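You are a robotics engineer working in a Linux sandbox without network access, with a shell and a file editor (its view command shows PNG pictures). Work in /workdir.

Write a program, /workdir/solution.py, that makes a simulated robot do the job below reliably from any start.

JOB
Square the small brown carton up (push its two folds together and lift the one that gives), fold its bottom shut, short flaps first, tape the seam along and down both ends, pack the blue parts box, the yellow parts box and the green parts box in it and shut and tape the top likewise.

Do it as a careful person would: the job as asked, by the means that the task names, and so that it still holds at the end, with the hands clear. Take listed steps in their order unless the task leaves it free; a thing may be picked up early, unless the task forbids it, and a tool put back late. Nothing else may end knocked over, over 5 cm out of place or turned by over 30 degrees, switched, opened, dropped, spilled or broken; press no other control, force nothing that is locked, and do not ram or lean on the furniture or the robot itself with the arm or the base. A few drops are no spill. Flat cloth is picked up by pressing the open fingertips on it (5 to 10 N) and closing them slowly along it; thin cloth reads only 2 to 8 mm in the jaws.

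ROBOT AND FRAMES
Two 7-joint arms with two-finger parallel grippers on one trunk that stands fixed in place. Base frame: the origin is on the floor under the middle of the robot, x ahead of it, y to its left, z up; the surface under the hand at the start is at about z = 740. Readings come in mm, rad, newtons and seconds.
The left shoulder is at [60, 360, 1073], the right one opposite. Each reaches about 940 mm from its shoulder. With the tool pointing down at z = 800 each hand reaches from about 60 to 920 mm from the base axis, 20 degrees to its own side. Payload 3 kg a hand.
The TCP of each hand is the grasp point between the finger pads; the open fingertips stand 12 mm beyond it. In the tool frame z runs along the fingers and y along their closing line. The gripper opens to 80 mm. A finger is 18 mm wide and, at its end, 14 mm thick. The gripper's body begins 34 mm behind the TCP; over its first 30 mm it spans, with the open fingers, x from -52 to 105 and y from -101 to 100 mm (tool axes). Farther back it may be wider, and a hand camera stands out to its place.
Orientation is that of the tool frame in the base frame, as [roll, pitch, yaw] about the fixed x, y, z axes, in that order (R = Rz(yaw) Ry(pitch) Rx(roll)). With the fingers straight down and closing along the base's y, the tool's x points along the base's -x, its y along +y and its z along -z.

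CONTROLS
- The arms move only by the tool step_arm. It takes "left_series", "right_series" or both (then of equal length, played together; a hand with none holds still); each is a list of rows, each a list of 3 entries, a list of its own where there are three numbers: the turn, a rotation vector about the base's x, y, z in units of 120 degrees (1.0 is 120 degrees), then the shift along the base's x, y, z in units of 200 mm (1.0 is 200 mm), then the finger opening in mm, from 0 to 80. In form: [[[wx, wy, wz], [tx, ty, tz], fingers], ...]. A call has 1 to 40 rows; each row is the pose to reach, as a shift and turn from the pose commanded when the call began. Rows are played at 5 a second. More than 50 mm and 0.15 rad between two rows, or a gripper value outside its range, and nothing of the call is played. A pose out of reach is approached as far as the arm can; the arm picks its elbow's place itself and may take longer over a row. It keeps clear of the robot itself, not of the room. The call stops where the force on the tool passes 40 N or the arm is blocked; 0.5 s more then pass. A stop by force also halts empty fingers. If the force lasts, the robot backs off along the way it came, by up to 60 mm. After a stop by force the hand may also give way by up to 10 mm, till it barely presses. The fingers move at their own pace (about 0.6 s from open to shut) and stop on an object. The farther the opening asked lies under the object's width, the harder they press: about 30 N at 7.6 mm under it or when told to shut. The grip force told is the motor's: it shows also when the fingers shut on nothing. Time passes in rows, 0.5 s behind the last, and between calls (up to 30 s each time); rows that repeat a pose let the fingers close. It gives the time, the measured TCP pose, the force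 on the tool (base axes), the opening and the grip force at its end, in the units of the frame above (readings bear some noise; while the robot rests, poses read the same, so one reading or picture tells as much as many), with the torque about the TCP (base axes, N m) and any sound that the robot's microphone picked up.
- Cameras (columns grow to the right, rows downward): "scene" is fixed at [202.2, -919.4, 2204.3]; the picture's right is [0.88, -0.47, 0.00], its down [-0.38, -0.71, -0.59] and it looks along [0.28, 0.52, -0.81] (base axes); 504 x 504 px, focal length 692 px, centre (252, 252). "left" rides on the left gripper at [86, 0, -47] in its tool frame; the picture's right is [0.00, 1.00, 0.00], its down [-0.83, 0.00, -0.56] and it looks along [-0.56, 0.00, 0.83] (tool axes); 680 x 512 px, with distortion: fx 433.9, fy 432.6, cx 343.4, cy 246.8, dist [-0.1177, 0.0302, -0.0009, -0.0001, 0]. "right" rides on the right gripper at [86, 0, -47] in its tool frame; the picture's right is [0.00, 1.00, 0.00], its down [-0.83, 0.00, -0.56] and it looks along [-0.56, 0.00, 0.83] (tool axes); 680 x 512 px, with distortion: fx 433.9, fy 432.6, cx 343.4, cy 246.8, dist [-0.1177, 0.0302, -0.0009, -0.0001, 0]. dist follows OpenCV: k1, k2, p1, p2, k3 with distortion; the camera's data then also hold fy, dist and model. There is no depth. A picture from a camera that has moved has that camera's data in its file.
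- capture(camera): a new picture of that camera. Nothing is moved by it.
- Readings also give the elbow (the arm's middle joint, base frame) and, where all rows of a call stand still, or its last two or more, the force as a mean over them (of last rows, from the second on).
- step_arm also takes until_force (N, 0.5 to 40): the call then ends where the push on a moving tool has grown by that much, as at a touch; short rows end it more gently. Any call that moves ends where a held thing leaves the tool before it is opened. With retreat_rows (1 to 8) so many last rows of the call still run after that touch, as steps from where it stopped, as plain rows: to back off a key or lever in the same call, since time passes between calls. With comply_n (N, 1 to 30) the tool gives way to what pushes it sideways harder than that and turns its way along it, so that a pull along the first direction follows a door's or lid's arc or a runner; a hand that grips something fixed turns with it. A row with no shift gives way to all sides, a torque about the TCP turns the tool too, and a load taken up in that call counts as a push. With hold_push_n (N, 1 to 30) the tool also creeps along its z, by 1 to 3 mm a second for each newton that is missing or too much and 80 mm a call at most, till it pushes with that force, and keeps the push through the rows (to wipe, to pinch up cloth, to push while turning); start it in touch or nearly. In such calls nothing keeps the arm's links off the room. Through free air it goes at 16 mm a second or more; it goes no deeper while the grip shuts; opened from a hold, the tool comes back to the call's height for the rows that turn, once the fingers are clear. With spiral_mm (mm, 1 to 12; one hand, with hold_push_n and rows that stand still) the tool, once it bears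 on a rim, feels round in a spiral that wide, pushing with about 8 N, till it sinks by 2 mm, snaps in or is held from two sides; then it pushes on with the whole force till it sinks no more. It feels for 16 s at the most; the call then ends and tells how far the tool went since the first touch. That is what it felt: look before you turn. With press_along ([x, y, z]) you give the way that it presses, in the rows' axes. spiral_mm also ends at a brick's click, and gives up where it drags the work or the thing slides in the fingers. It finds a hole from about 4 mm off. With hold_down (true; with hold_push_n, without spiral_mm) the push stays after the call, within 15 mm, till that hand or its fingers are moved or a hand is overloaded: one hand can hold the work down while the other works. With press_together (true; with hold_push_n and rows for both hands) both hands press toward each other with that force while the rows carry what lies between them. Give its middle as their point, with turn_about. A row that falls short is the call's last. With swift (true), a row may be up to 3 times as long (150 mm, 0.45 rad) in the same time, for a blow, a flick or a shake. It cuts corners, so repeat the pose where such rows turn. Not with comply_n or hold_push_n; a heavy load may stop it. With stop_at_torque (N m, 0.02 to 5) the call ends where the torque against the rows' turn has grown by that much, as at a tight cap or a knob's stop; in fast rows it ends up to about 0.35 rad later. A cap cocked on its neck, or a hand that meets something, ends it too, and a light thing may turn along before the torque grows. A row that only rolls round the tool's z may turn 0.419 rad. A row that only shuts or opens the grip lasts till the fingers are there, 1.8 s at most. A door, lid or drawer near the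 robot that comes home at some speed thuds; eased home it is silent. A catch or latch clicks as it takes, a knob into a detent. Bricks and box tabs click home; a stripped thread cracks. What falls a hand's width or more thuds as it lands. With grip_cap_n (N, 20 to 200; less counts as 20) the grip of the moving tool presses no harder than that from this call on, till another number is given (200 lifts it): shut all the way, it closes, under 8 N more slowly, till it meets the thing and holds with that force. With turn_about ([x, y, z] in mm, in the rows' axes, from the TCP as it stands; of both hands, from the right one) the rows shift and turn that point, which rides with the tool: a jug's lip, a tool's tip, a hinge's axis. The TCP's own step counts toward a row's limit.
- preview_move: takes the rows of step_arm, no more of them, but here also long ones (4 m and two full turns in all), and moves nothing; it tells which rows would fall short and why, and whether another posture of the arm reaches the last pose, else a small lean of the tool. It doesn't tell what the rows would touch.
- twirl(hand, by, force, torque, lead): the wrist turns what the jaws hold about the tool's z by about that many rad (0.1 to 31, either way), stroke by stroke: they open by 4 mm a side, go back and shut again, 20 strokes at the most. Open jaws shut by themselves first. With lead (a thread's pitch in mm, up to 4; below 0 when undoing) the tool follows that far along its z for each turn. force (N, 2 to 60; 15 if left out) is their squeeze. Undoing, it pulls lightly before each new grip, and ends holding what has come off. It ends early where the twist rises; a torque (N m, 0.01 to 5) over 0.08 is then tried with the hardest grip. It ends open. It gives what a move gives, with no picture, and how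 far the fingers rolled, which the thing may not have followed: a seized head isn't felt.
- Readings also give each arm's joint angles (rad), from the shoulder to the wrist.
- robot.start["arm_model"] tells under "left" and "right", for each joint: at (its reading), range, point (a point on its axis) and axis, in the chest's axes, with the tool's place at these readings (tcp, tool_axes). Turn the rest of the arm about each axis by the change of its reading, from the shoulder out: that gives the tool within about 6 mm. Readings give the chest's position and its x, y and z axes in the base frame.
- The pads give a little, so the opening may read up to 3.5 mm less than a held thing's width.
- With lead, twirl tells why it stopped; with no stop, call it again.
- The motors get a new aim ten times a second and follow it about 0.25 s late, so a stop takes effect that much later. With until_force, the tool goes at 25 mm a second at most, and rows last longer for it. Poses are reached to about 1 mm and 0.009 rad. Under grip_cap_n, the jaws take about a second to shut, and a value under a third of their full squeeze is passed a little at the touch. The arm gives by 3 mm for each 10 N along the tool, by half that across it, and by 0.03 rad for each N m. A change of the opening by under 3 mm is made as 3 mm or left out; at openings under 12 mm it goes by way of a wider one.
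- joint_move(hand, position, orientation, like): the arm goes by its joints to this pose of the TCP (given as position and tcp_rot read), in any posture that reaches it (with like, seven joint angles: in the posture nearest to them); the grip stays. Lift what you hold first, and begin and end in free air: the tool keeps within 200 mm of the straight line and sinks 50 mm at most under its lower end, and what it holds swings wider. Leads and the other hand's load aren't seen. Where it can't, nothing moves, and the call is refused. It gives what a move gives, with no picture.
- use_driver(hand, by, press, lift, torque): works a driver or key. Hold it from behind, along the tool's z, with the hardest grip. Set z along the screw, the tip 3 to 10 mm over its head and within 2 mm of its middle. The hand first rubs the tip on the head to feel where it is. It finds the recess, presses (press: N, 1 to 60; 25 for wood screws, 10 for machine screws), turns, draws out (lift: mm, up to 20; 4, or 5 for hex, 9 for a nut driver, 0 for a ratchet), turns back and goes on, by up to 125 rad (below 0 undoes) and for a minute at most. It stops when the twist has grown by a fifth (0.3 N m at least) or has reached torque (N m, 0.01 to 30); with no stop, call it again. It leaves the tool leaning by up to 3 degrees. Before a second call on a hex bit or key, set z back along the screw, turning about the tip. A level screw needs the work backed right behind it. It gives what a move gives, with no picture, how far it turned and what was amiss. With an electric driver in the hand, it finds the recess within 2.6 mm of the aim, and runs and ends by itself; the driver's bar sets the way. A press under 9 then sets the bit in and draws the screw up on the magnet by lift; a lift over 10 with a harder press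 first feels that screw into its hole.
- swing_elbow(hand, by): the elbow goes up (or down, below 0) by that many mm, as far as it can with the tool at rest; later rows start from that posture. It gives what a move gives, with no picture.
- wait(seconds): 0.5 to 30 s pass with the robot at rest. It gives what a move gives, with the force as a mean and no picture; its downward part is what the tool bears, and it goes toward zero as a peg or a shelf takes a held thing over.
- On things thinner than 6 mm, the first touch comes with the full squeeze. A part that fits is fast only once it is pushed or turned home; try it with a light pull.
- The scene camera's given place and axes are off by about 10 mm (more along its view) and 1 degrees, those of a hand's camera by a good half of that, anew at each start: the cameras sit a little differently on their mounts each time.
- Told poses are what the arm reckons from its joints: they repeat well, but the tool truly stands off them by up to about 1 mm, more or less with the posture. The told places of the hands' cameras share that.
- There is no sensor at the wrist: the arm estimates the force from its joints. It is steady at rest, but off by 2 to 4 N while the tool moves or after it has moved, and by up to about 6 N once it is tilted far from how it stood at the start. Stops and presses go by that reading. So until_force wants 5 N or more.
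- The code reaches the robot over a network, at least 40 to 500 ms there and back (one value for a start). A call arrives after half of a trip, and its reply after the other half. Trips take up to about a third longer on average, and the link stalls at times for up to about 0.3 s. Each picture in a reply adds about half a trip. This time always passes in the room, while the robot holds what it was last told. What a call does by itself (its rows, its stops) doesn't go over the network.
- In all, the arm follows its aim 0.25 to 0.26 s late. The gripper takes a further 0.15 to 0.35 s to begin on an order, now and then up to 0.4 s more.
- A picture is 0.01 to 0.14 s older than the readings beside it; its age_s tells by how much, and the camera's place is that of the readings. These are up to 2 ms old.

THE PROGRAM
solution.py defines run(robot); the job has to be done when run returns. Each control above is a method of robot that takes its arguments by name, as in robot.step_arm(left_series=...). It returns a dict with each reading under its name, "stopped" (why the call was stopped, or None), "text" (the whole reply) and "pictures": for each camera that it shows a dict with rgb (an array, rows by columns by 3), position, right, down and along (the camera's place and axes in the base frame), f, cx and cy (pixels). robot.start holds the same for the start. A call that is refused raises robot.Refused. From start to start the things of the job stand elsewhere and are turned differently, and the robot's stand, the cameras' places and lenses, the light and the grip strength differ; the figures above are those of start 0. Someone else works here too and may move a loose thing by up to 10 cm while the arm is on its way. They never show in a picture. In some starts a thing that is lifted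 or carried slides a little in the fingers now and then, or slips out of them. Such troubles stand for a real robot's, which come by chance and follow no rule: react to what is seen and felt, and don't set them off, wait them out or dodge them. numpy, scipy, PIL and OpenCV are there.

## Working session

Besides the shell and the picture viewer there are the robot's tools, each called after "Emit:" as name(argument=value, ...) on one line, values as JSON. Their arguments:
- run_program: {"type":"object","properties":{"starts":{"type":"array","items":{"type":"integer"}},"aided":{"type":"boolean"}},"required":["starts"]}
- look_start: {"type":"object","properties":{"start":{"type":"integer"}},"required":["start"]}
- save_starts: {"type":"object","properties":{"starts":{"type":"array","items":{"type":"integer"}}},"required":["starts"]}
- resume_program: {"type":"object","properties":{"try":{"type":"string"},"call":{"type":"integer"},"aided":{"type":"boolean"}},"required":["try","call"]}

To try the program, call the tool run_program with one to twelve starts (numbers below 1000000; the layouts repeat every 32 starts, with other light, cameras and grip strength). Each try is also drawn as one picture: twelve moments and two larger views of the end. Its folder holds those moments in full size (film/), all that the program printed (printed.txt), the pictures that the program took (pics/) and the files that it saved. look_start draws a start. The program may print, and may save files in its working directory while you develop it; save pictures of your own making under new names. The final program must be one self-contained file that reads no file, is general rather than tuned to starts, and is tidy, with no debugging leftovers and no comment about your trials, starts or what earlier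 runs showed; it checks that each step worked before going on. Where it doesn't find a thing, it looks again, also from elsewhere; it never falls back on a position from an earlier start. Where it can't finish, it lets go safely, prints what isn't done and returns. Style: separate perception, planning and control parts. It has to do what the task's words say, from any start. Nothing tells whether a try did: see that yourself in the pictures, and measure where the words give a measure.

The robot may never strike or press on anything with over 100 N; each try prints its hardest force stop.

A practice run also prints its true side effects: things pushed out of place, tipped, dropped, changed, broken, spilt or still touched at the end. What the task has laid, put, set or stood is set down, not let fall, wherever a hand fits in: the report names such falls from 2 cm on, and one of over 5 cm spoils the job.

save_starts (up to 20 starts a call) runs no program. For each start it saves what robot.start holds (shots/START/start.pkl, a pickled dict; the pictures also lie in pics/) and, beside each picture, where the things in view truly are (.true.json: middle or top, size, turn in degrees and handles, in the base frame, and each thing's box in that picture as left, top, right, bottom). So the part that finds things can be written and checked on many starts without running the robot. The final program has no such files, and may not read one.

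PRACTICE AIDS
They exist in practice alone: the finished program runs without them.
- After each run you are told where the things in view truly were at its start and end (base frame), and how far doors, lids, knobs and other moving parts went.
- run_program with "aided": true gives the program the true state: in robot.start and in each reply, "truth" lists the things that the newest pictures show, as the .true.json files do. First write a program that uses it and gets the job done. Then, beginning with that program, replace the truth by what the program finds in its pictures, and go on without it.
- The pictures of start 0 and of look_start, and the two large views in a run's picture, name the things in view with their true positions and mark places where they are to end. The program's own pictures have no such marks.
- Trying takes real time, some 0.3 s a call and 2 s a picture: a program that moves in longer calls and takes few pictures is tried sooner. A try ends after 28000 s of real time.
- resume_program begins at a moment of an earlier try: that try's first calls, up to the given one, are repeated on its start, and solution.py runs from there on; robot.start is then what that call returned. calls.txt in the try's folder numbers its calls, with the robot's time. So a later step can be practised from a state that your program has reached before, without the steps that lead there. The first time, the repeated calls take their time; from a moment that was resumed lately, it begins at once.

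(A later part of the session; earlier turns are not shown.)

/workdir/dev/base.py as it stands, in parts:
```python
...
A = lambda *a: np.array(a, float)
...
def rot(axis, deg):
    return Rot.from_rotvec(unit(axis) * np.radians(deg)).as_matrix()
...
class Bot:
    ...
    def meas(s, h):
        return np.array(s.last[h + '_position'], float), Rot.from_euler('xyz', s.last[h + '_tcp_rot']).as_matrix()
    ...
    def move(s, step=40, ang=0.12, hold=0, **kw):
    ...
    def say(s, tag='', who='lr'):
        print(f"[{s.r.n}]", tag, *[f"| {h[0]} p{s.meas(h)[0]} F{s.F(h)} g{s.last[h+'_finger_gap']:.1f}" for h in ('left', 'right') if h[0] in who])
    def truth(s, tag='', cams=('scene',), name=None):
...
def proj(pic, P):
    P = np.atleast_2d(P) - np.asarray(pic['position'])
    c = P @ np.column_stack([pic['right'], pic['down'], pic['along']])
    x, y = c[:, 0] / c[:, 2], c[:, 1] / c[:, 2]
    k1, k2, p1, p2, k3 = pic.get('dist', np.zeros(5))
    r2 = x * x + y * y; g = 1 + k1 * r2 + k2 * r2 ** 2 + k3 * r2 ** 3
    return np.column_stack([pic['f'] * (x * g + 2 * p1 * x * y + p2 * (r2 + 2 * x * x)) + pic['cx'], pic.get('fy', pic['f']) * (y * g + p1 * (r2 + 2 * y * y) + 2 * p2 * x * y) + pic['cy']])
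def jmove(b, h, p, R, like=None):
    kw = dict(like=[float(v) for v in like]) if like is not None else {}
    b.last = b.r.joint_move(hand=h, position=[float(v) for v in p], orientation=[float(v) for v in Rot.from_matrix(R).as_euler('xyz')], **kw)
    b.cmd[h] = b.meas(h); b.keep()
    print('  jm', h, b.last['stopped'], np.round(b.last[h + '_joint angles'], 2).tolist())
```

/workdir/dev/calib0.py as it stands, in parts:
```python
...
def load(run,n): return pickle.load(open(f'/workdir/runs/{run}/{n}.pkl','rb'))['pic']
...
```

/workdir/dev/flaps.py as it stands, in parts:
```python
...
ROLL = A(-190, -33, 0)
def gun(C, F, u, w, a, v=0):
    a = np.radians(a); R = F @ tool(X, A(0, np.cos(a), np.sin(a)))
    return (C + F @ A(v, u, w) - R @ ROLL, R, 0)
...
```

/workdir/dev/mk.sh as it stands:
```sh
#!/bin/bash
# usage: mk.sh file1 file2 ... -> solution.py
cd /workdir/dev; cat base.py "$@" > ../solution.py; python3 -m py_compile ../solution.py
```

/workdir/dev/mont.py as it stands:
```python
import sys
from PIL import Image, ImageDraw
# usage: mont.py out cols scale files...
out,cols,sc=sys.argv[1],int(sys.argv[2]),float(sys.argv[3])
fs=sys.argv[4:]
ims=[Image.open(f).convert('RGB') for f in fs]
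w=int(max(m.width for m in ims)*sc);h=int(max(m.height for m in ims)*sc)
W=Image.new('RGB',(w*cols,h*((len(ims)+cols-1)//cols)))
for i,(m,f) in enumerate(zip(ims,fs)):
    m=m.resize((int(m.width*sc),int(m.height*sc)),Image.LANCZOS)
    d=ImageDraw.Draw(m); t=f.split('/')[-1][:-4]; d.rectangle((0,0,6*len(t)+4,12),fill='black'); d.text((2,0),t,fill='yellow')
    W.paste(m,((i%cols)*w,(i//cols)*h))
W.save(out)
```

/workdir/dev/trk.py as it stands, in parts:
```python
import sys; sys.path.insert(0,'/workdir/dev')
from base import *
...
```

View /workdir/start0/pics/000_scene.png

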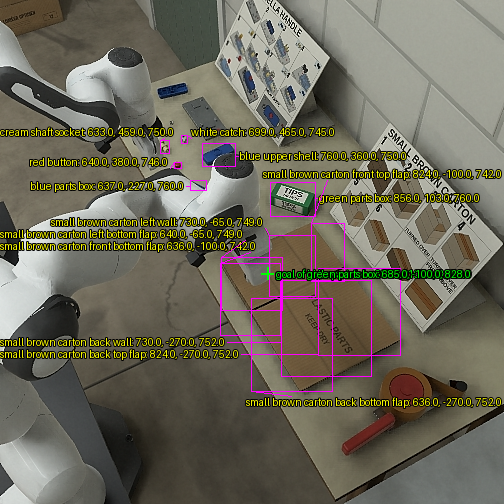

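```bash
cd /workdir; ls runs/004_start0 runs/002_start1 runs/036_start10; ls runs/036_start10/film | head -20
```

```text
runs/002_start1:
pics

runs/004_start0:
board.pkl
board.png
calls.txt
film
film.png
g_front.pkl
g_front.png
g_left.pkl
g_left.png
g_left2.pkl
g_left2.png
g_right.pkl
g_right.png
g_top.pkl
g_top.png
g_top2.pkl
g_top2.png
g_top3.pkl
g_top3.png
g_top4.pkl
g_top4.png
g_top5.pkl
g_top5.png
pics
printed.txt
scene.pkl
scene.png
solution.py

runs/036_start10:
calls.txt
film
film.png
p0_s.pkl
p0_s.png
p1_s.pkl
p1_s.png
p2_l.pkl
p2_l.png
p2_s.pkl
p2_s.png
pics
printed.txt
solution.py
state.pkl
00_279s.png
01_295s.png
02_295s.png
03_312s.png
04_329s.png
05_329s.png
06_329s.png
07_329s.png
08_336s.png
09_339s.png
10_339s.png
11_340s.png
```

View /workdir/runs/004_start0/board.png

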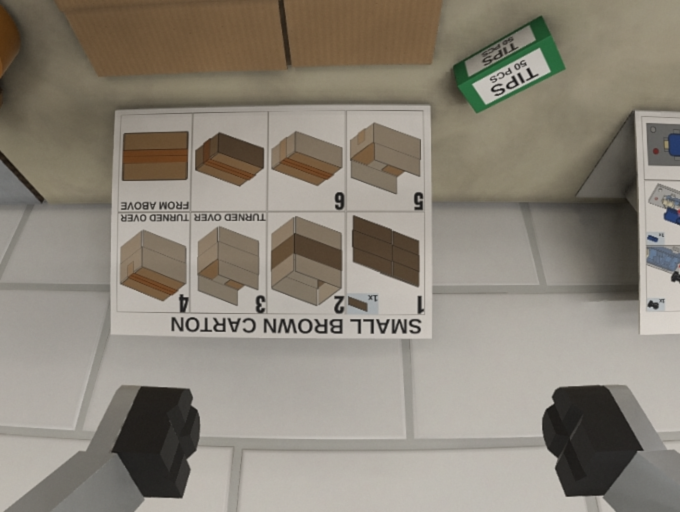

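View /workdir/runs/036_start10/film.png

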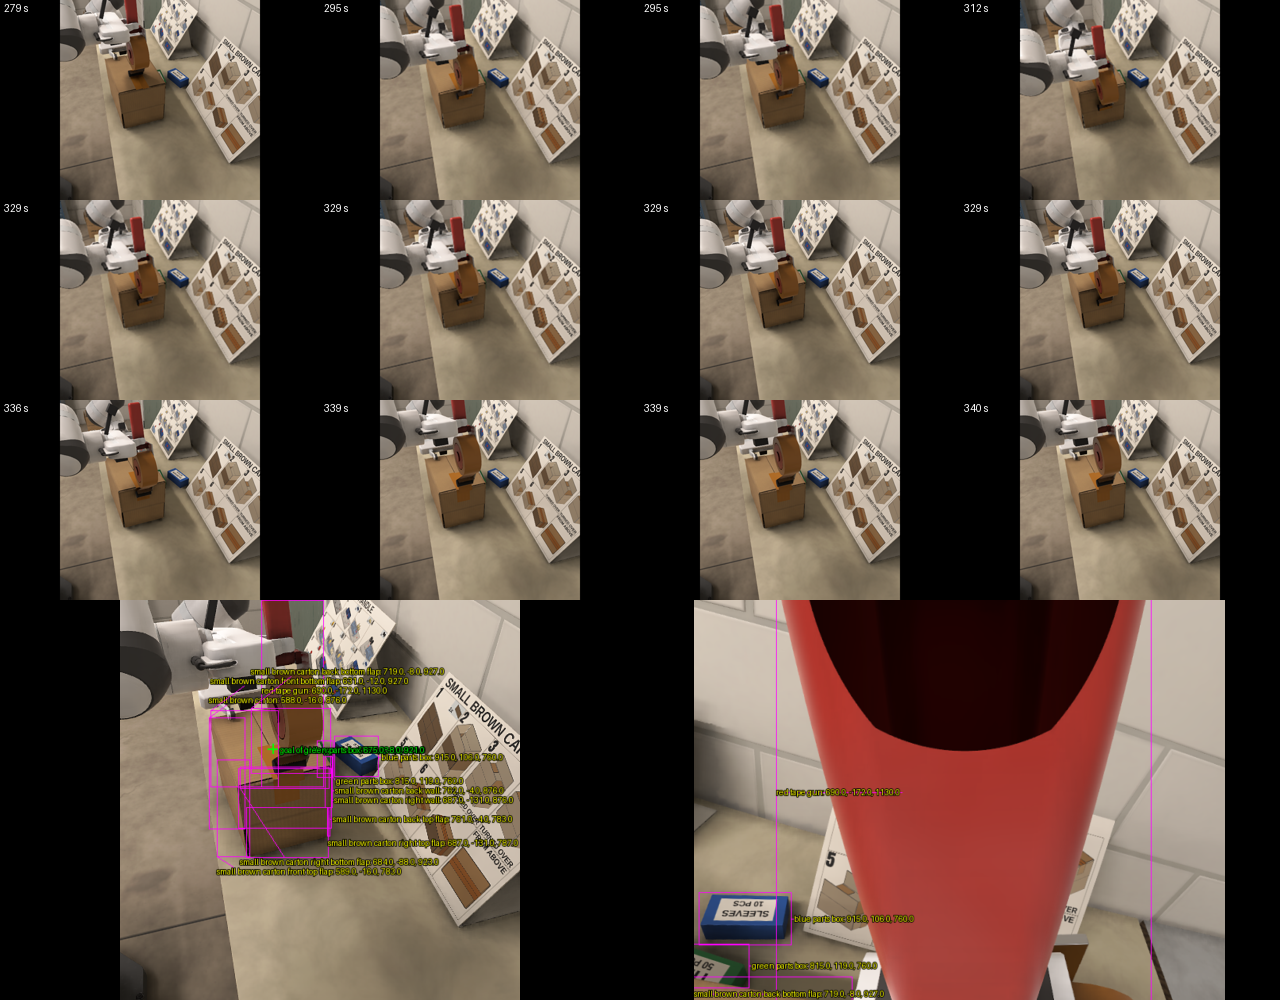

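```bash
cd /workdir; python3 dev/mont.py /tmp/m.png 3 0.7 runs/004_start0/g_top.png runs/004_start0/g_front.png runs/004_start0/g_left.png runs/004_start0/g_left2.png runs/004_start0/g_right.png runs/004_start0/g_top4.png
```

```text
(no output)
```

View /tmp/m.png

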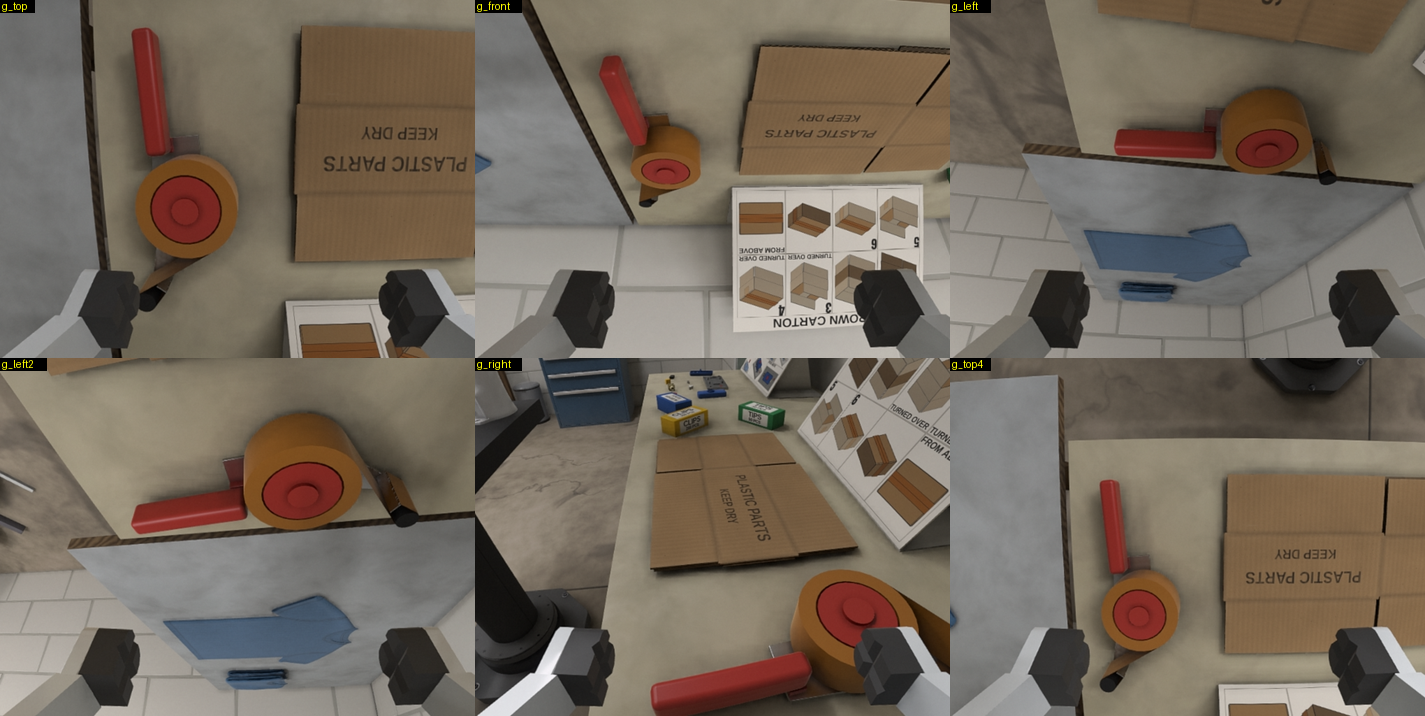

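```bash
cd /workdir; for r in 033 034 035; do echo == $r; tail -25 runs/${r}_start10/solution.py | sed -n '/^def run/,$p'; cat runs/${r}_start10/printed.txt | cut -c1-170; done
```

```text
== 033
def run(robot):
    b = Bot(robot, 201)
    C, F = cframe(b.truth('go', ('scene', 'left'))); RL = F @ SIDE; print(C, F[:, 0].tolist())
    def hold(w, gap): return (C + F @ A(0, 95, w + 5.7) - RL @ A(-9, 0, 12), RL, gap)
    b.move(left=hold(72, 80), step=10, hold=4)
    b.move(left=hold(-4, 80), step=6, hold=3); b.say('hold', 'l'); T = b.truth('hold', ('scene', 'left'), 'h')
    Rg = rot(Z, 5); R = Rg @ DOWN
    P = A(662, -548, 769) + Rg @ A(45, 0, 0)
    b.move(right=[(P + A(0, 0, 120), R, 60), (P, R, 60)], hold=1)
    b.move(right=(P, R, 0), hold=5)
    b.move(right=[(P + A(0, 0, 60), R, 0), (A(560, -480, 1000), R, 0)], step=25); b.say('gun', 'r')
    g = gun(C, F, -136, 90, 70)
    jmove(b, 'right', g[0] + A(0, -20, 0), g[1], [1.5, 0.8, -1.4, 2.1, -2.4, 0.4, -0.3])
    b.truth('ready', ('scene', 'left'), 'g')
   T go None yaw None tilt None bbf=46 btf=1 fbf=47 ftf=1 lbf=88 rbf=88 rw=89
[674.5 -11.  923. ] [0.9959744388432287, 0.08963769949589058, -0.0]
[205] hold | l p[665.9  91.1 942.5] F[-2.6 -2.6  9.2] g80.0
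   T hold [588.0, -17.0, 876.0] yaw -85.0 tilt 90 bbf=88 btf=1 fbf=88 ftf=1 lbf=90 rbf=90 rw=88
[210] gun | r p[ 559.3 -480.7  999.7] F[ 1.1  0.2 -5. ] g21.8
Traceback (most recent call last):
  File "solution.py", line 174, in run
    jmove(b, 'right', g[0] + A(0, -20, 0), g[1], [1.5, 0.8, -1.4, 2.1, -2.4, 0.4, -0.3])
    ~~~~~^^^^^^^^^^^^^^^^^^^^^^^^^^^^^^^^^^^^^^^^^^^^^^^^^^^^^^^^^^^^^^^^^^^^^^^^^^^^^^^
  File "solution.py", line 128, in jmove
    b.last = b.r.joint_move(hand=h, position=[float(v) for v in p], orientation=[float(v) for v in Rot.from_matrix(R).as_euler('xyz')], **kw)
             ~~~~~~~~~~~~~~^^^^^^^^^^^^^^^^^^^^^^^^^^^^^^^^^^^^^^^^^^^^^^^^^^^^^^^^^^^^^^^^^^^^^^^^^^^^^^^^^^^^^^^^^^^^^^^^^^^^^^^^^^^^^^^^^^
  File "solution.py", line 31, in f
    return v(**kw)
Refused: it found no way there; nothing moved
== 034
def run(robot):
    b = Bot(robot, 210, '033_start10')
    F = rot(Z, 5); C = A(674.5, -11, 923)
    g = lambda *a: gun(C, F, *a)
    for yaw, like in ((-35, [0.5, 0.3, 0, 2.1, -2.3, 0.8, -0.7]), (-20, [0.5, 0.3, 0, 2.1, -2.3, 0.8, -0.7]), (-35, None)):
        p, R, _ = gun(C, rot(Z, yaw), -136, 70, 70)
        try: jmove(b, 'right', p, R, like); break
        except robot.Refused as e: print(e)
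    else: return
    b.move(right=g(-110, 40, 60), step=20, hold=1); roller(b, C, F); print(b.last['right_joint angles'])
    if b.last['stopped']: return
    b.move(right=g(-110, 13, 60), step=4, hold=3); roller(b, C, F, 'press'); b.truth('press', ('scene', 'left'), 'p0')
    b.move(right=g(-70, 13, 70), step=5, hold=3); roller(b, C, F, 'seam'); b.truth('seam', ('scene', 'left'), 'p1')
    b.move(right=g(-30, 13, 85), step=5, hold=3); roller(b, C, F, 'seam'); b.truth('seam', ('scene', 'left'), 'p2')
  jm right None [0.7, 0.09, 0.06, 2.08, -1.69, 1.41, -1.3]
[212]  roller [  -0.3 -111.9   40. ] F [-2.7  0.1 -3. ] gap 21.8 FL [-2.5 -1.4  9.3]
[0.562, 0.126, -0.037, 2.066, -2.459, 0.742, -1.065]
  extra ['heard: rip']
[213] press roller [   0.2 -114.    19.4] F [-2.5  2.1  6.3] gap 21.8 FL [-2.9 -1.4  5.8]
   T press [588.0, -17.0, 876.0] yaw -85.0 tilt 90 bbf=90 btf=1 fbf=90 ftf=1 lbf=90 rbf=90 rw=88
  extra ['heard: rip']
[216] seam roller [  0.5 -77.2  19.1] F [-2.8 -1.6  5.6] gap 22.1 FL [-2.9 -1.5  5.7]
   T seam [588.0, -17.0, 876.0] yaw -85.0 tilt 90 bbf=90 btf=1 fbf=90 ftf=1 lbf=90 rbf=90 rw=88
  extra ['heard: rip']
[219] seam roller [  1.1 -34.6  19.4] F [-0.  -0.5  8.8] gap 21.8 FL [-2.9 -1.4  5.5]
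   T seam [588.0, -17.0, 876.0] yaw -85.0 tilt 90 bbf=90 btf=1 fbf=90 ftf=1 lbf=90 rbf=90 rw=88
== 035
def run(robot):
    b = Bot(robot, 221, '034_start10')
    F = rot(Z, 5); C = A(674.5, -11, 923)
    g = lambda *a: gun(C, F, *a)
    b.move(right=g(-30, 50, 80), step=5, hold=3); roller(b, C, F, 'lift'); b.truth('lift', ('scene', 'left'), 'p0')
    L = b.cmd['left']
    b.move(left=(L[0] + 40 * Z,), step=10, hold=5); b.truth('free', ('scene', 'left'), 'p1')
    b.move(left=(L[0] - 4 * Z,), step=10, hold=3); b.say('hold', 'l')
    b.move(right=[g(-150, 50, 75), g(-146, -8, 75)], step=20, hold=3); roller(b, C, F, 'side'); print(b.last['right_joint angles'])
    if b.last['stopped']: return
    for u in (-138, -136, -134, -132, -130, -128):
        b.move(right=g(u, -8, 75), hold=3); roller(b, C, F, u)
        if b.last.get('heard'): break
    for w in (-18, -28, -38, -48, -58, -68):
        b.move(right=g(u - 0, w, 78), step=4, hold=2); roller(b, C, F, w)
        if b.last['stopped']: break
    b.move(right=[g(-150, w, 78), g(-150, 60, 75)], step=15, hold=2); roller(b, C, F, 'off'); b.truth('tail', ('scene', 'left'), 'p2')
[222] lift roller [  0.  -32.   49.5] F [-1.9 -0.  -2.8] 
   T lift [588.0, -17.0, 876.0] yaw -85.0 tilt 90 bbf=90 btf=1 fbf=90 ftf=1 lbf=90 rbf=90 rw=88
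   T free [588.0, -17.0, 876.0] yaw -85.0 tilt 90 bbf=90 btf=1 fbf=90 ftf=1 lbf=90 rbf=90 rw=88
[228] hold | l p[666.1  91.2 940.4] F[-1.2 -2.2 13.3] g80.0
[229] side roller [  -0.8 -148.3   -7.8] F [-1.   0.5 -1.5] snap
[0.45, 0.096, -0.061, 2.187, -2.7, 0.756, -0.599]
[230] -138 roller [  -1.4 -140.8   -7.9] F [-2.1  1.6 -1.2] 
[231] -136 roller [  -0.7 -139.    -8.2] F [-2.3  1.  -2.1] 
[232] -134 roller [  -1.  -136.5   -8.2] F [-3.   0.7 -2.9] 
[233] -132 roller [  -0.7 -135.8   -8.1] F [-1.9 -0.7 -2.4] 
[234] -130 roller [  -1.1 -135.7   -7.6] F [-1.9 -2.2 -1.9] 
[235] -128 roller [  -1.1 -134.7   -7.6] F [-3.  -3.5 -2.7] 
[236] -18 roller [  -0.7 -135.   -18.4] F [-1.2 -2.1 -0.9] 
[237] -28 roller [  -0.8 -135.   -28. ] F [-2.6 -3.1 -3.2] 
[238] -38 roller [  -0.7 -134.7  -38. ] F [-2.5 -1.4 -2.6] 
[239] -48 roller [  -0.2 -135.1  -48.2] F [-2.1 -2.2 -3. ] 
[240] -58 roller [   0.5 -135.8  -57.1] F [-2.4 -3.3 -1. ] 
[241] -68 roller [   0.6 -136.3  -66.9] F [-1.9 -3.6 -0.2] 
[242] off roller [  -1.6 -152.3   59.9] F [-2.2  0.4 -4.9] 
   T tail [588.0, -17.0, 876.0] yaw -84.0 tilt 90 bbf=90 btf=1 fbf=90 ftf=1 lbf=90 rbf=90 rw=88
```

```bash
cd /workdir; cat > dev/e7.py <<'EOF'
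def run(robot):
    b = Bot(robot, 210, '033_start10')
    F = rot(Z, 5); C = A(674.5, -11, 923)
    g = lambda *a: gun(C, F, *a)
    def rep(tag):
        p, R = b.meas('right'); print(f'[{b.r.n}]', tag, 'roller', F.T @ (p + R @ ROLL - C), 'F', F.T @ b.F('right'), 'M', np.round(F.T @ b.last['right_moment'], 2).tolist(), 'gap', b.last['right_finger_gap'], b.last.get('heard', ''))
    b.move(left=(b.cmd['left'][0] - 3 * Z,), step=10, hold=3); b.say('hold', 'l')
    p, R, _ = gun(C, rot(Z, -35), -136, 70, 70)
    jmove(b, 'right', p, R, [0.5, 0.3, 0, 2.1, -2.3, 0.8, -0.7])
    b.move(right=[g(-160, 40, 90), g(-160, -85, 135)], step=20, hold=3); rep('side'); print(b.last['right_joint angles'])
    if b.last['stopped']: return
    got = False
    for u in (-135, -133.5, -132, -130.5, -129, -127):
        b.move(right=[g(-145, -85, 135)], step=20)
        b.move(right=[g(u, -85, 135)], step=3, hold=3); rep(f'press {u}')
        got |= bool(b.last.get('heard'))
        for w in range(-75, -10, 10):
            b.move(right=g(u, w, 135), step=4, hold=2); got |= bool(b.last.get('heard'))
            if got or w == -45: rep(w)
        if got: break
        b.move(right=[g(-145, w, 135)], step=20)
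    b.truth('wall', ('scene',), 'p0')
    r = -122 - u
    b.move(right=g(u, -5, 130), step=4, hold=2); rep('-5')
    for k, (ph, a) in enumerate(((0, 125), (22, 115), (45, 105), (67, 95), (90, 85))):
        b.move(right=g(-122 - r * np.cos(np.radians(ph)), 4 + (r + 1) * np.sin(np.radians(ph)), a), step=4, hold=2); rep(f'corner {ph}')
    for uu in range(-112, 0, 10):
        b.move(right=g(uu, 15.5, 80), step=4, hold=2); rep(uu)
    b.truth('top', ('scene', 'left'), 'p1')
EOF
dev/mk.sh flaps.py e7.py
```

```text
(no output)
```

Emit:
resume_program(try="033_start10", call=210, aided=true)

```text
start 10: the program ran to its end; ended at 273 s after 3 calls; force stops 0; side effects: pc carton back bottom is still touched; pc carton front bottom is still touched; pc gun is still touched; picture: runs/037_start10/film.png
truly, at the start (base frame, mm): small brown carton middle [730.0, -100.0, 742.0], turned -90.0 degrees; blue parts box middle [915.0, 106.0, 760.0], turned 109.0 degrees; small brown carton inside top [685.0, -100.0, 828.0], turned -90.0 degrees; yellow parts box middle [658.0, 217.0, 760.0], turned 137.0 degrees; green parts box middle [815.0, 119.0, 760.0], turned 89.0 degrees; small brown carton back bottom flap middle [636.0, -270.0, 752.0], turned to 0.0 degrees (shut 90.0, open 0.0); small brown carton right bottom flap middle [640.0, -305.0, 745.0], turned to -0.0 degrees (shut 90.0, open 0.0); small brown carton back wall middle [730.0, -270.0, 752.0], turned to 178.0 degrees (shut 90.0, open 0.0); small brown carton right wall middle [730.0, -305.0, 745.0], turned to 2.0 degrees (shut 90.0, open 0.0); small brown carton front bottom flap middle [636.0, -100.0, 742.0], turned to 0.0 degrees (shut 90.0, open 0.0); small brown carton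 left bottom flap middle [640.0, -65.0, 749.0], turned to 0.0 degrees (shut 90.0, open 0.0); red button middle [640.0, 380.0, 746.0], turned -90.0 degrees; small brown carton back top flap middle [824.0, -270.0, 752.0], turned to 0.0 degrees (shut 90.0, open 0.0); small brown carton right top flap middle [820.0, -305.0, 745.0], turned to -0.0 degrees (shut 90.0, open 0.0); cream shaft socket middle [633.0, 459.0, 750.0], turned -80.0 degrees; small brown carton left wall middle [730.0, -65.0, 749.0], turned to 2.0 degrees (shut 90.0, open 0.0)
truly, at the end (base frame, mm): small brown carton middle [588.0, -17.0, 876.0], turned -85.0 degrees; blue parts box middle [915.0, 106.0, 760.0], turned 109.0 degrees; small brown carton inside top [674.0, -8.0, 921.0], turned -85.0 degrees; green parts box middle [815.0, 119.0, 760.0], turned 89.0 degrees; small brown carton left bottom flap middle [666.0, 68.0, 923.0], turned to 89.9 degrees (shut 90.0, open 0.0); red tape gun middle [693.0, -227.0, 1085.0], turned 95.0 degrees; small brown carton front bottom flap middle [631.0, -13.0, 927.0], turned to 90.2 degrees (shut 90.0, open 0.0); small brown carton back bottom flap middle [718.0, -9.0, 927.0], turned to 90.2 degrees (shut 90.0, open 0.0); small brown carton back wall middle [761.0, -5.0, 876.0], turned to 91.5 degrees (shut 90.0, open 0.0); small brown carton right bottom flap middle [683.0, -89.0, 923.0], turned to 89.9 degrees (shut 90.0, open 0.0); small brown carton front top flap middle [588.0, -17.0, 783.0], turned to 0.8 degrees (shut 90.0, open 0.0); small brown carton back top flap middle [760.0, -5.0, 783.0], turned to 1.3 degrees (shut 90.0, open 0.0); small brown carton right wall middle [686.0, -132.0, 876.0], turned to 88.5 degrees (shut 90.0, open 0.0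); small brown carton right top flap middle [686.0, -132.0, 787.0], turned to -0.0 degrees (shut 90.0, open 0.0)
truly, parts that move: small brown carton back bottom flap turns from 90 (shut) to 0 (open) degrees: 0 at the start, 0 to 90.2 on the way, 90.2 at the end; small brown carton right bottom flap turns from 90 (shut) to 0 (open) degrees: -0 at the start, -0 to 89.9 on the way, 89.9 at the end; small brown carton back wall turns from 90 (shut) to 0 (open) degrees: 178 at the start, 91.5 to 178 on the way, 91.5 at the end; small brown carton right wall turns from 90 (shut) to 0 (open) degrees: 2 at the start, 2 to 88.5 on the way, 88.5 at the end; small brown carton front bottom flap turns from 90 (shut) to 0 (open) degrees: 0 at the start, 0 to 90.2 on the way, 90.2 at the end; small brown carton left bottom flap turns from 90 (shut) to 0 (open) degrees: 0 at the start, 0 to 89.9 on the way, 89.9 at the end; small brown carton back top flap turns from 90 (shut) to 0 (open) degrees: 0 at the start, 0 to 1.3 on the way, 1.3 at the end; small brown carton right top flap turns from 90 (shut) to 0 (open) degrees: -0 at the start, -0 to -0 on the way, -0 at the end
[211] hold | l p[666.   91.1 940.5] F[-2.  -1.2 12.8] g80.0
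  jm right None [0.62, 0.09, 0.14, 2.08, -1.7, 1.42, -1.3]
  stopped: short ['right hand out of reach, approached as far as the arm can: row 9 (row 9: joint 5 at its end (1 is at t
[213] side roller [  -0.5 -159.7   24.4] F [-3.2  1.1 -3.4] M [-0.23, 0.09, 0.19] gap 21.8 
[0.368, 0.012, -0.113, 2.203, -2.855, 0.658, -0.176]
```

```bash
cd /workdir; cat > dev/lay.py <<'EOF'
import json,glob,numpy as np,cv2
def things(s):
    T={}
    for f in sorted(glob.glob(f'/workdir/shots/{s}/pics/*.true.json')):
        d=json.load(open(f)); d=d['things'] if isinstance(d,dict) else d
        for x in d: T[x['name']]=x
    return T
if __name__=='__main__':
  S=0.2; W,H=270,130; im=np.full((H*8,W*4,3),255,np.uint8)
  for s in range(32):
    T=things(s); o=np.array([(s%4)*W,(s//4)*H])
    px=lambda p:(o+np.array([(550-p[1])*S,(1080-p[0])*S])).astype(int)
    def rect(c,yaw,a0,a1,b0,b1,col):
        e=np.array([np.cos(np.radians(yaw)),np.sin(np.radians(yaw))]); n=np.array([-e[1],e[0]])
        cv2.polylines(im,[np.array([px(np.array(c[:2])+a*e+b*n) for a,b in((a0,b0),(a1,b0),(a1,b1),(a0,b1))])],True,col,1)
    cv2.line(im,px((548,550)),px((548,-620)),(0,0,0)); cv2.line(im,px((548,0)),px((500,0)),(0,0,0))
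    c=T.get('small brown carton'); line=f'{s:2d} '
    if c: rect(c['centre'],c['yaw'],-120,290,-136,136,(40,90,140)); line+=f"C{c['centre'][:2]} {c['yaw']} "
    for n,col in(('blue',(255,0,0)),('yellow',(0,190,220)),('green',(0,150,0))):
        b=T.get(n+' parts box')
        if b: rect(b['centre'],b['yaw'],-55,55,-26,26,col); line+=f"{n[0]}{b['centre'][:2]} "
    for n,x in T.items():
        if 'gun' in n: cv2.circle(im,px(x['centre']),8,(0,0,255)); line+=f"GUN{x['centre']} {x['yaw']} {x.get('handles')}"
        elif 'carton' not in n and 'parts box' not in n and 'centre' in x: cv2.circle(im,px(x['centre']),2,(100,100,100))
    cv2.putText(im,str(s),o+(3,12),0,.4,(0,0,0)); print(line.replace('.0',''))
  cv2.imwrite('/tmp/m.png',im)
EOF
python3 dev/lay.py
```

```text
 0 C[730, -100] -90 b[637, 227] y[662, 92] g[856, 103] 
 1 C[708, -159] -84 b[613, 119] y[759, 68] g[875, 53] 
 2 C[730, -100] -90 b[616, 189] y[737, 121] g[868, 172] 
 3 C[657, -165] -84 b[619, 89] y[731, 41] g[890, 118] 
 4 C[730, -100] -90 b[602, 96] y[730, 140] g[903, 117] 
 5 C[717, -142] -100 b[632, 82] y[744, 132] g[895, 66] 
 6 C[730, -100] -90 b[602, 223] y[730, 140] g[850, 142] 
 7 C[730, -200] -90 b[643, 27] y[758, 112] g[874, -10] 
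 8 C[737, -171] -101 b[616, 123] y[730, 40] g[828, 120] 
 9 C[676, -310] -79 b[655, -23] y[851, -108] g[750, 11] 
10 C[730, -100] -90 b[915, 106] y[658, 217] g[815, 119] 
11 C[667, -208] -79 b[661, 159] y[827, 99] g[716, -6] 
12 C[730, -150] -90 b[630, 90] y[769, 89] g[907, 146] 
13 C[672, -248] -88 b[689, -23] y[906, -98] g[826, 21] 
14 C[730, -250] -90 b[602, -6] y[735, 74] g[857, -65] 
15 C[730, -100] -90 b[611, 163] y[715, 101] g[885, 198] 
16 C[730, -250] -90 b[640, 49] y[754, 1] g[871, -33] 
17 C[740, -118] -99 b[808, 117] y[706, 241] g[828, 220] 
18 C[730, -150] -90 b[618, 146] y[731, 130] g[855, 68] 
19 C[730, -300] -90 b[655, -41] y[730, -60] g[839, -95] 
20 C[730, -200] -90 b[632, 185] y[735, 21] g[856, 92] 
21 C[734, -164] -105 b[794, 55] y[672, 125] g[801, 163] 
22 C[730, -200] -90 b[609, -40] y[624, 105] g[851, -5] 
23 C[748, -238] -96 b[605, 3] y[648, 132] g[781, 12] 
24 C[730, -200] -90 b[640, 136] y[739, -2] g[879, 79] 
25 C[725, -290] -89 b[604, 9] y[695, 5] g[788, 98] 
26 C[688, -115] -96 b[710, 249] y[729, 93] g[919, 209] 
27 C[682, -214] -98 b[642, 138] y[756, 23] g[809, 172] 
28 C[670, -288] -86 b[613, -64] y[764, 8] g[865, 33] 
29 C[730, -150] -90 b[608, 138] y[747, 131] g[893, 164] 
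30 C[713, -246] -101 b[625, 8] y[743, 176] g[750, -43] 
31 C[686, -208] -89 b[606, 35] y[729, 124] g[821, 3] 
```

View /tmp/m.png

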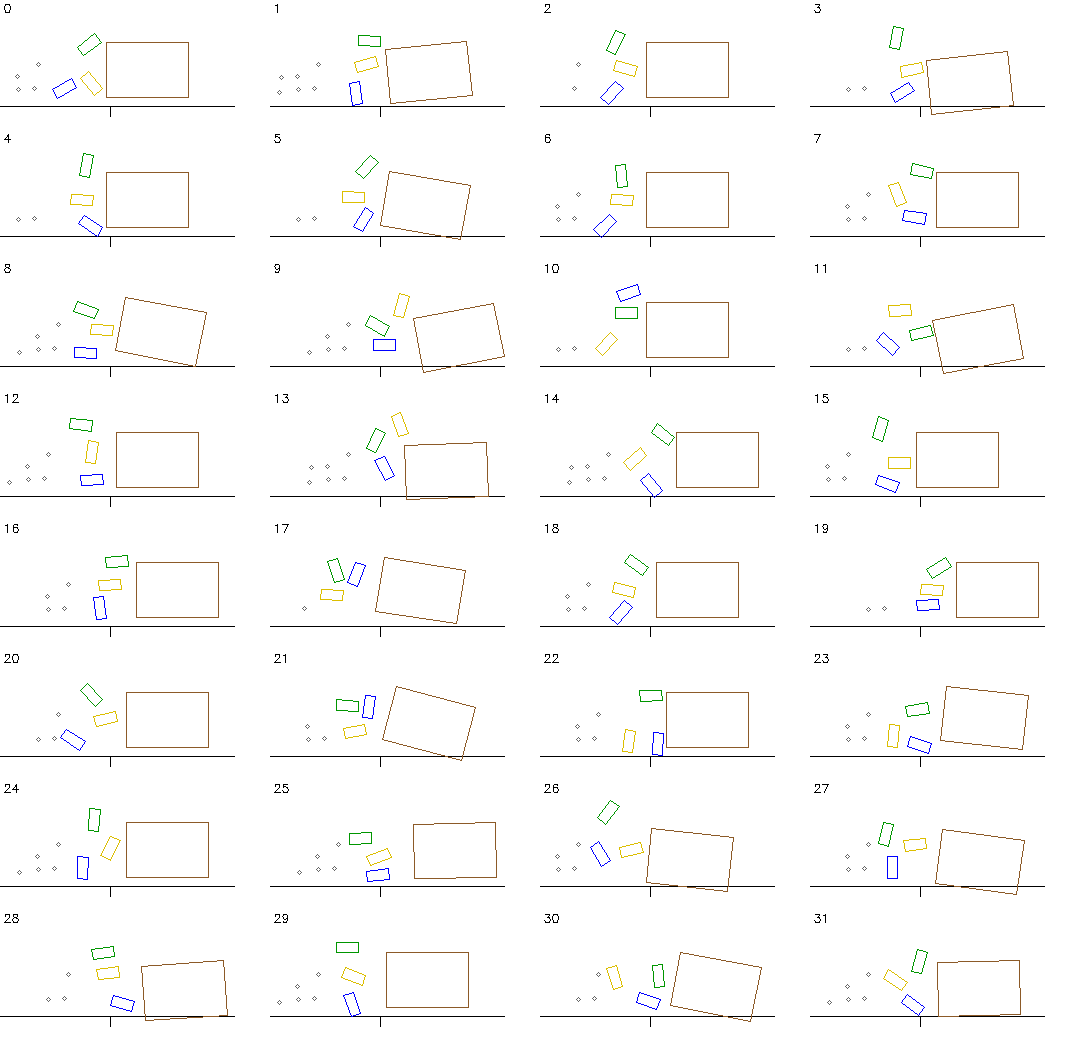

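```bash
cd /workdir; python3 dev/mont.py /tmp/m.png 4 0.75 $(for s in 1 3 7 9 13 14 16 19 21 25 28 30; do echo shots/$s/pics/000_scene.png; done)
```

```text
(no output)
```

View /tmp/m.png

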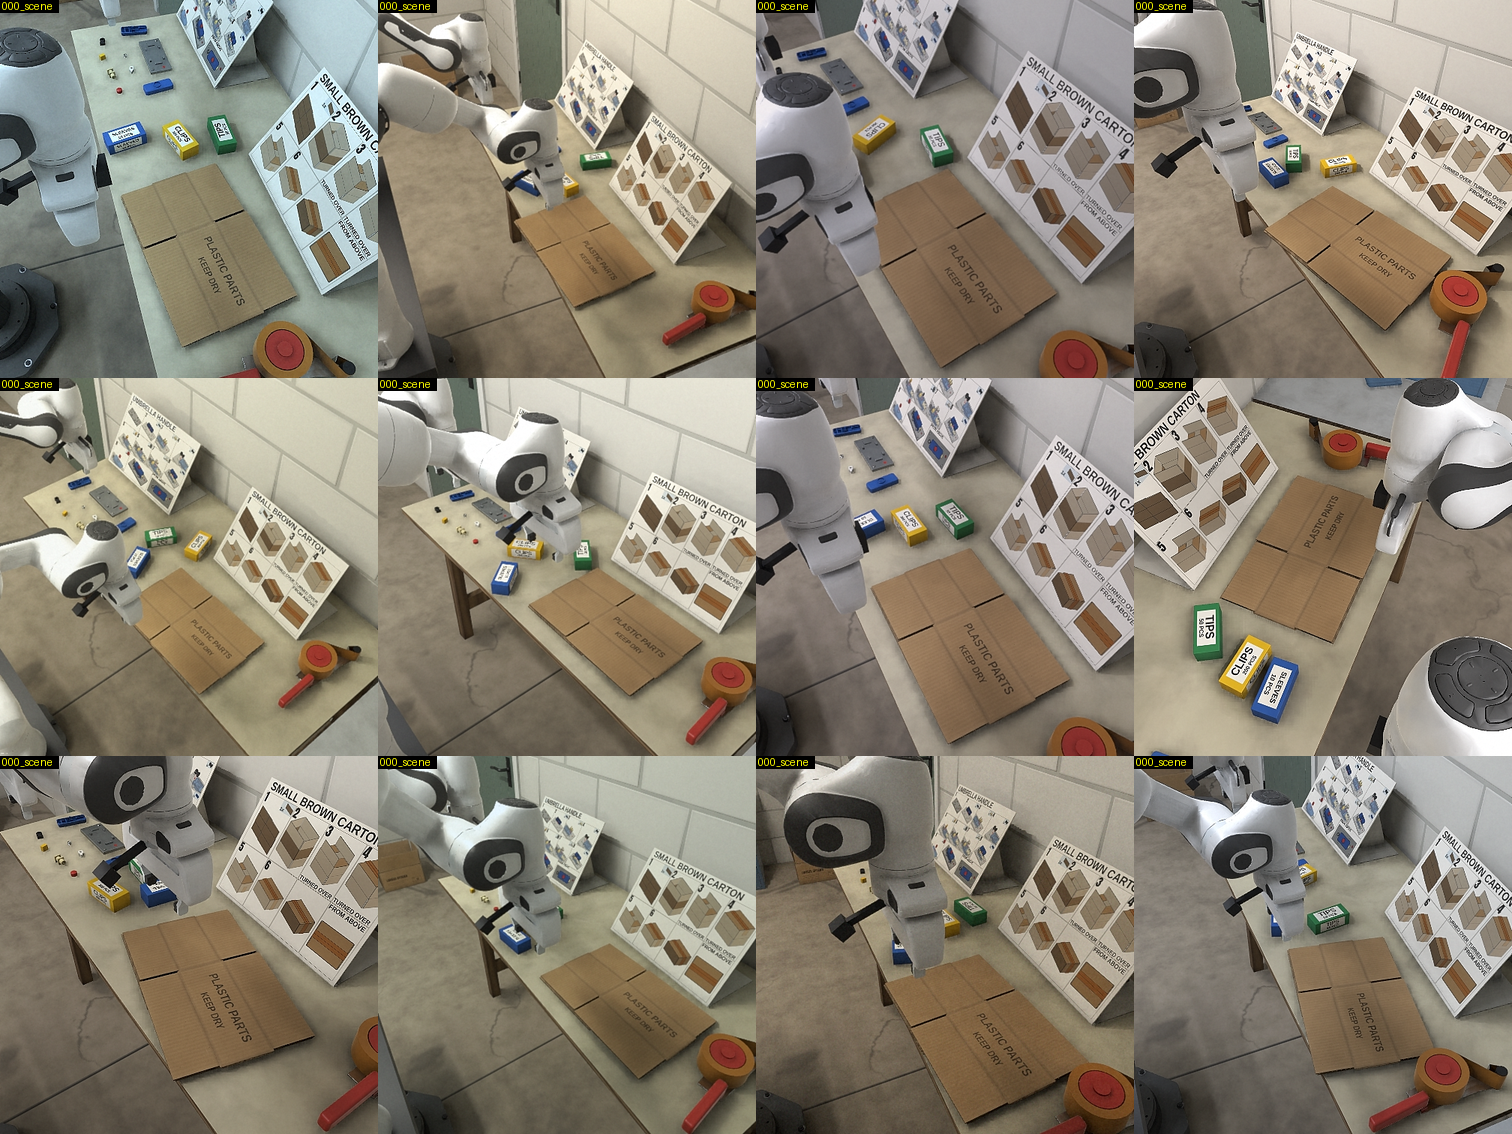

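```bash
cd /workdir; cat > /tmp/t.py <<'EOF'
import sys,pickle; sys.path.insert(0,'/workdir/dev')
from base import *
from lay import things
tiles=[]
for s in range(32):
    st=pickle.load(open(f'shots/{s}/start.pkl','rb')); pic=st['pictures']['scene']
    ys=np.arange(450,-1000,-4.); xs=np.arange(1100,400,-4.)
    P=np.stack(list(np.meshgrid(xs,ys,indexing='ij'))+[np.full((len(xs),len(ys)),742.)],-1).reshape(-1,3)
    uv=proj(pic,P).reshape(len(xs),len(ys),2).astype(np.float32)
    im=cv2.remap(pic['rgb'][...,::-1].copy(),uv[...,0],uv[...,1],cv2.INTER_LINEAR)
    for x in (550,930): cv2.line(im,(0,int((1100-x)/4)),(400,int((1100-x)/4)),(255,255,0),1)
    for y in (0,-500): cv2.line(im,(int((450-y)/4),0),(int((450-y)/4),400),(255,255,0),1)
    cv2.putText(im,str(s),(3,14),0,.5,(0,255,255),2); tiles.append(im)
cv2.imwrite('/tmp/m.png',np.vstack([np.hstack(tiles[i:i+4]) for i in range(0,32,4)]))
EOF
python3 /tmp/t.py
```

```text
(no output)
```

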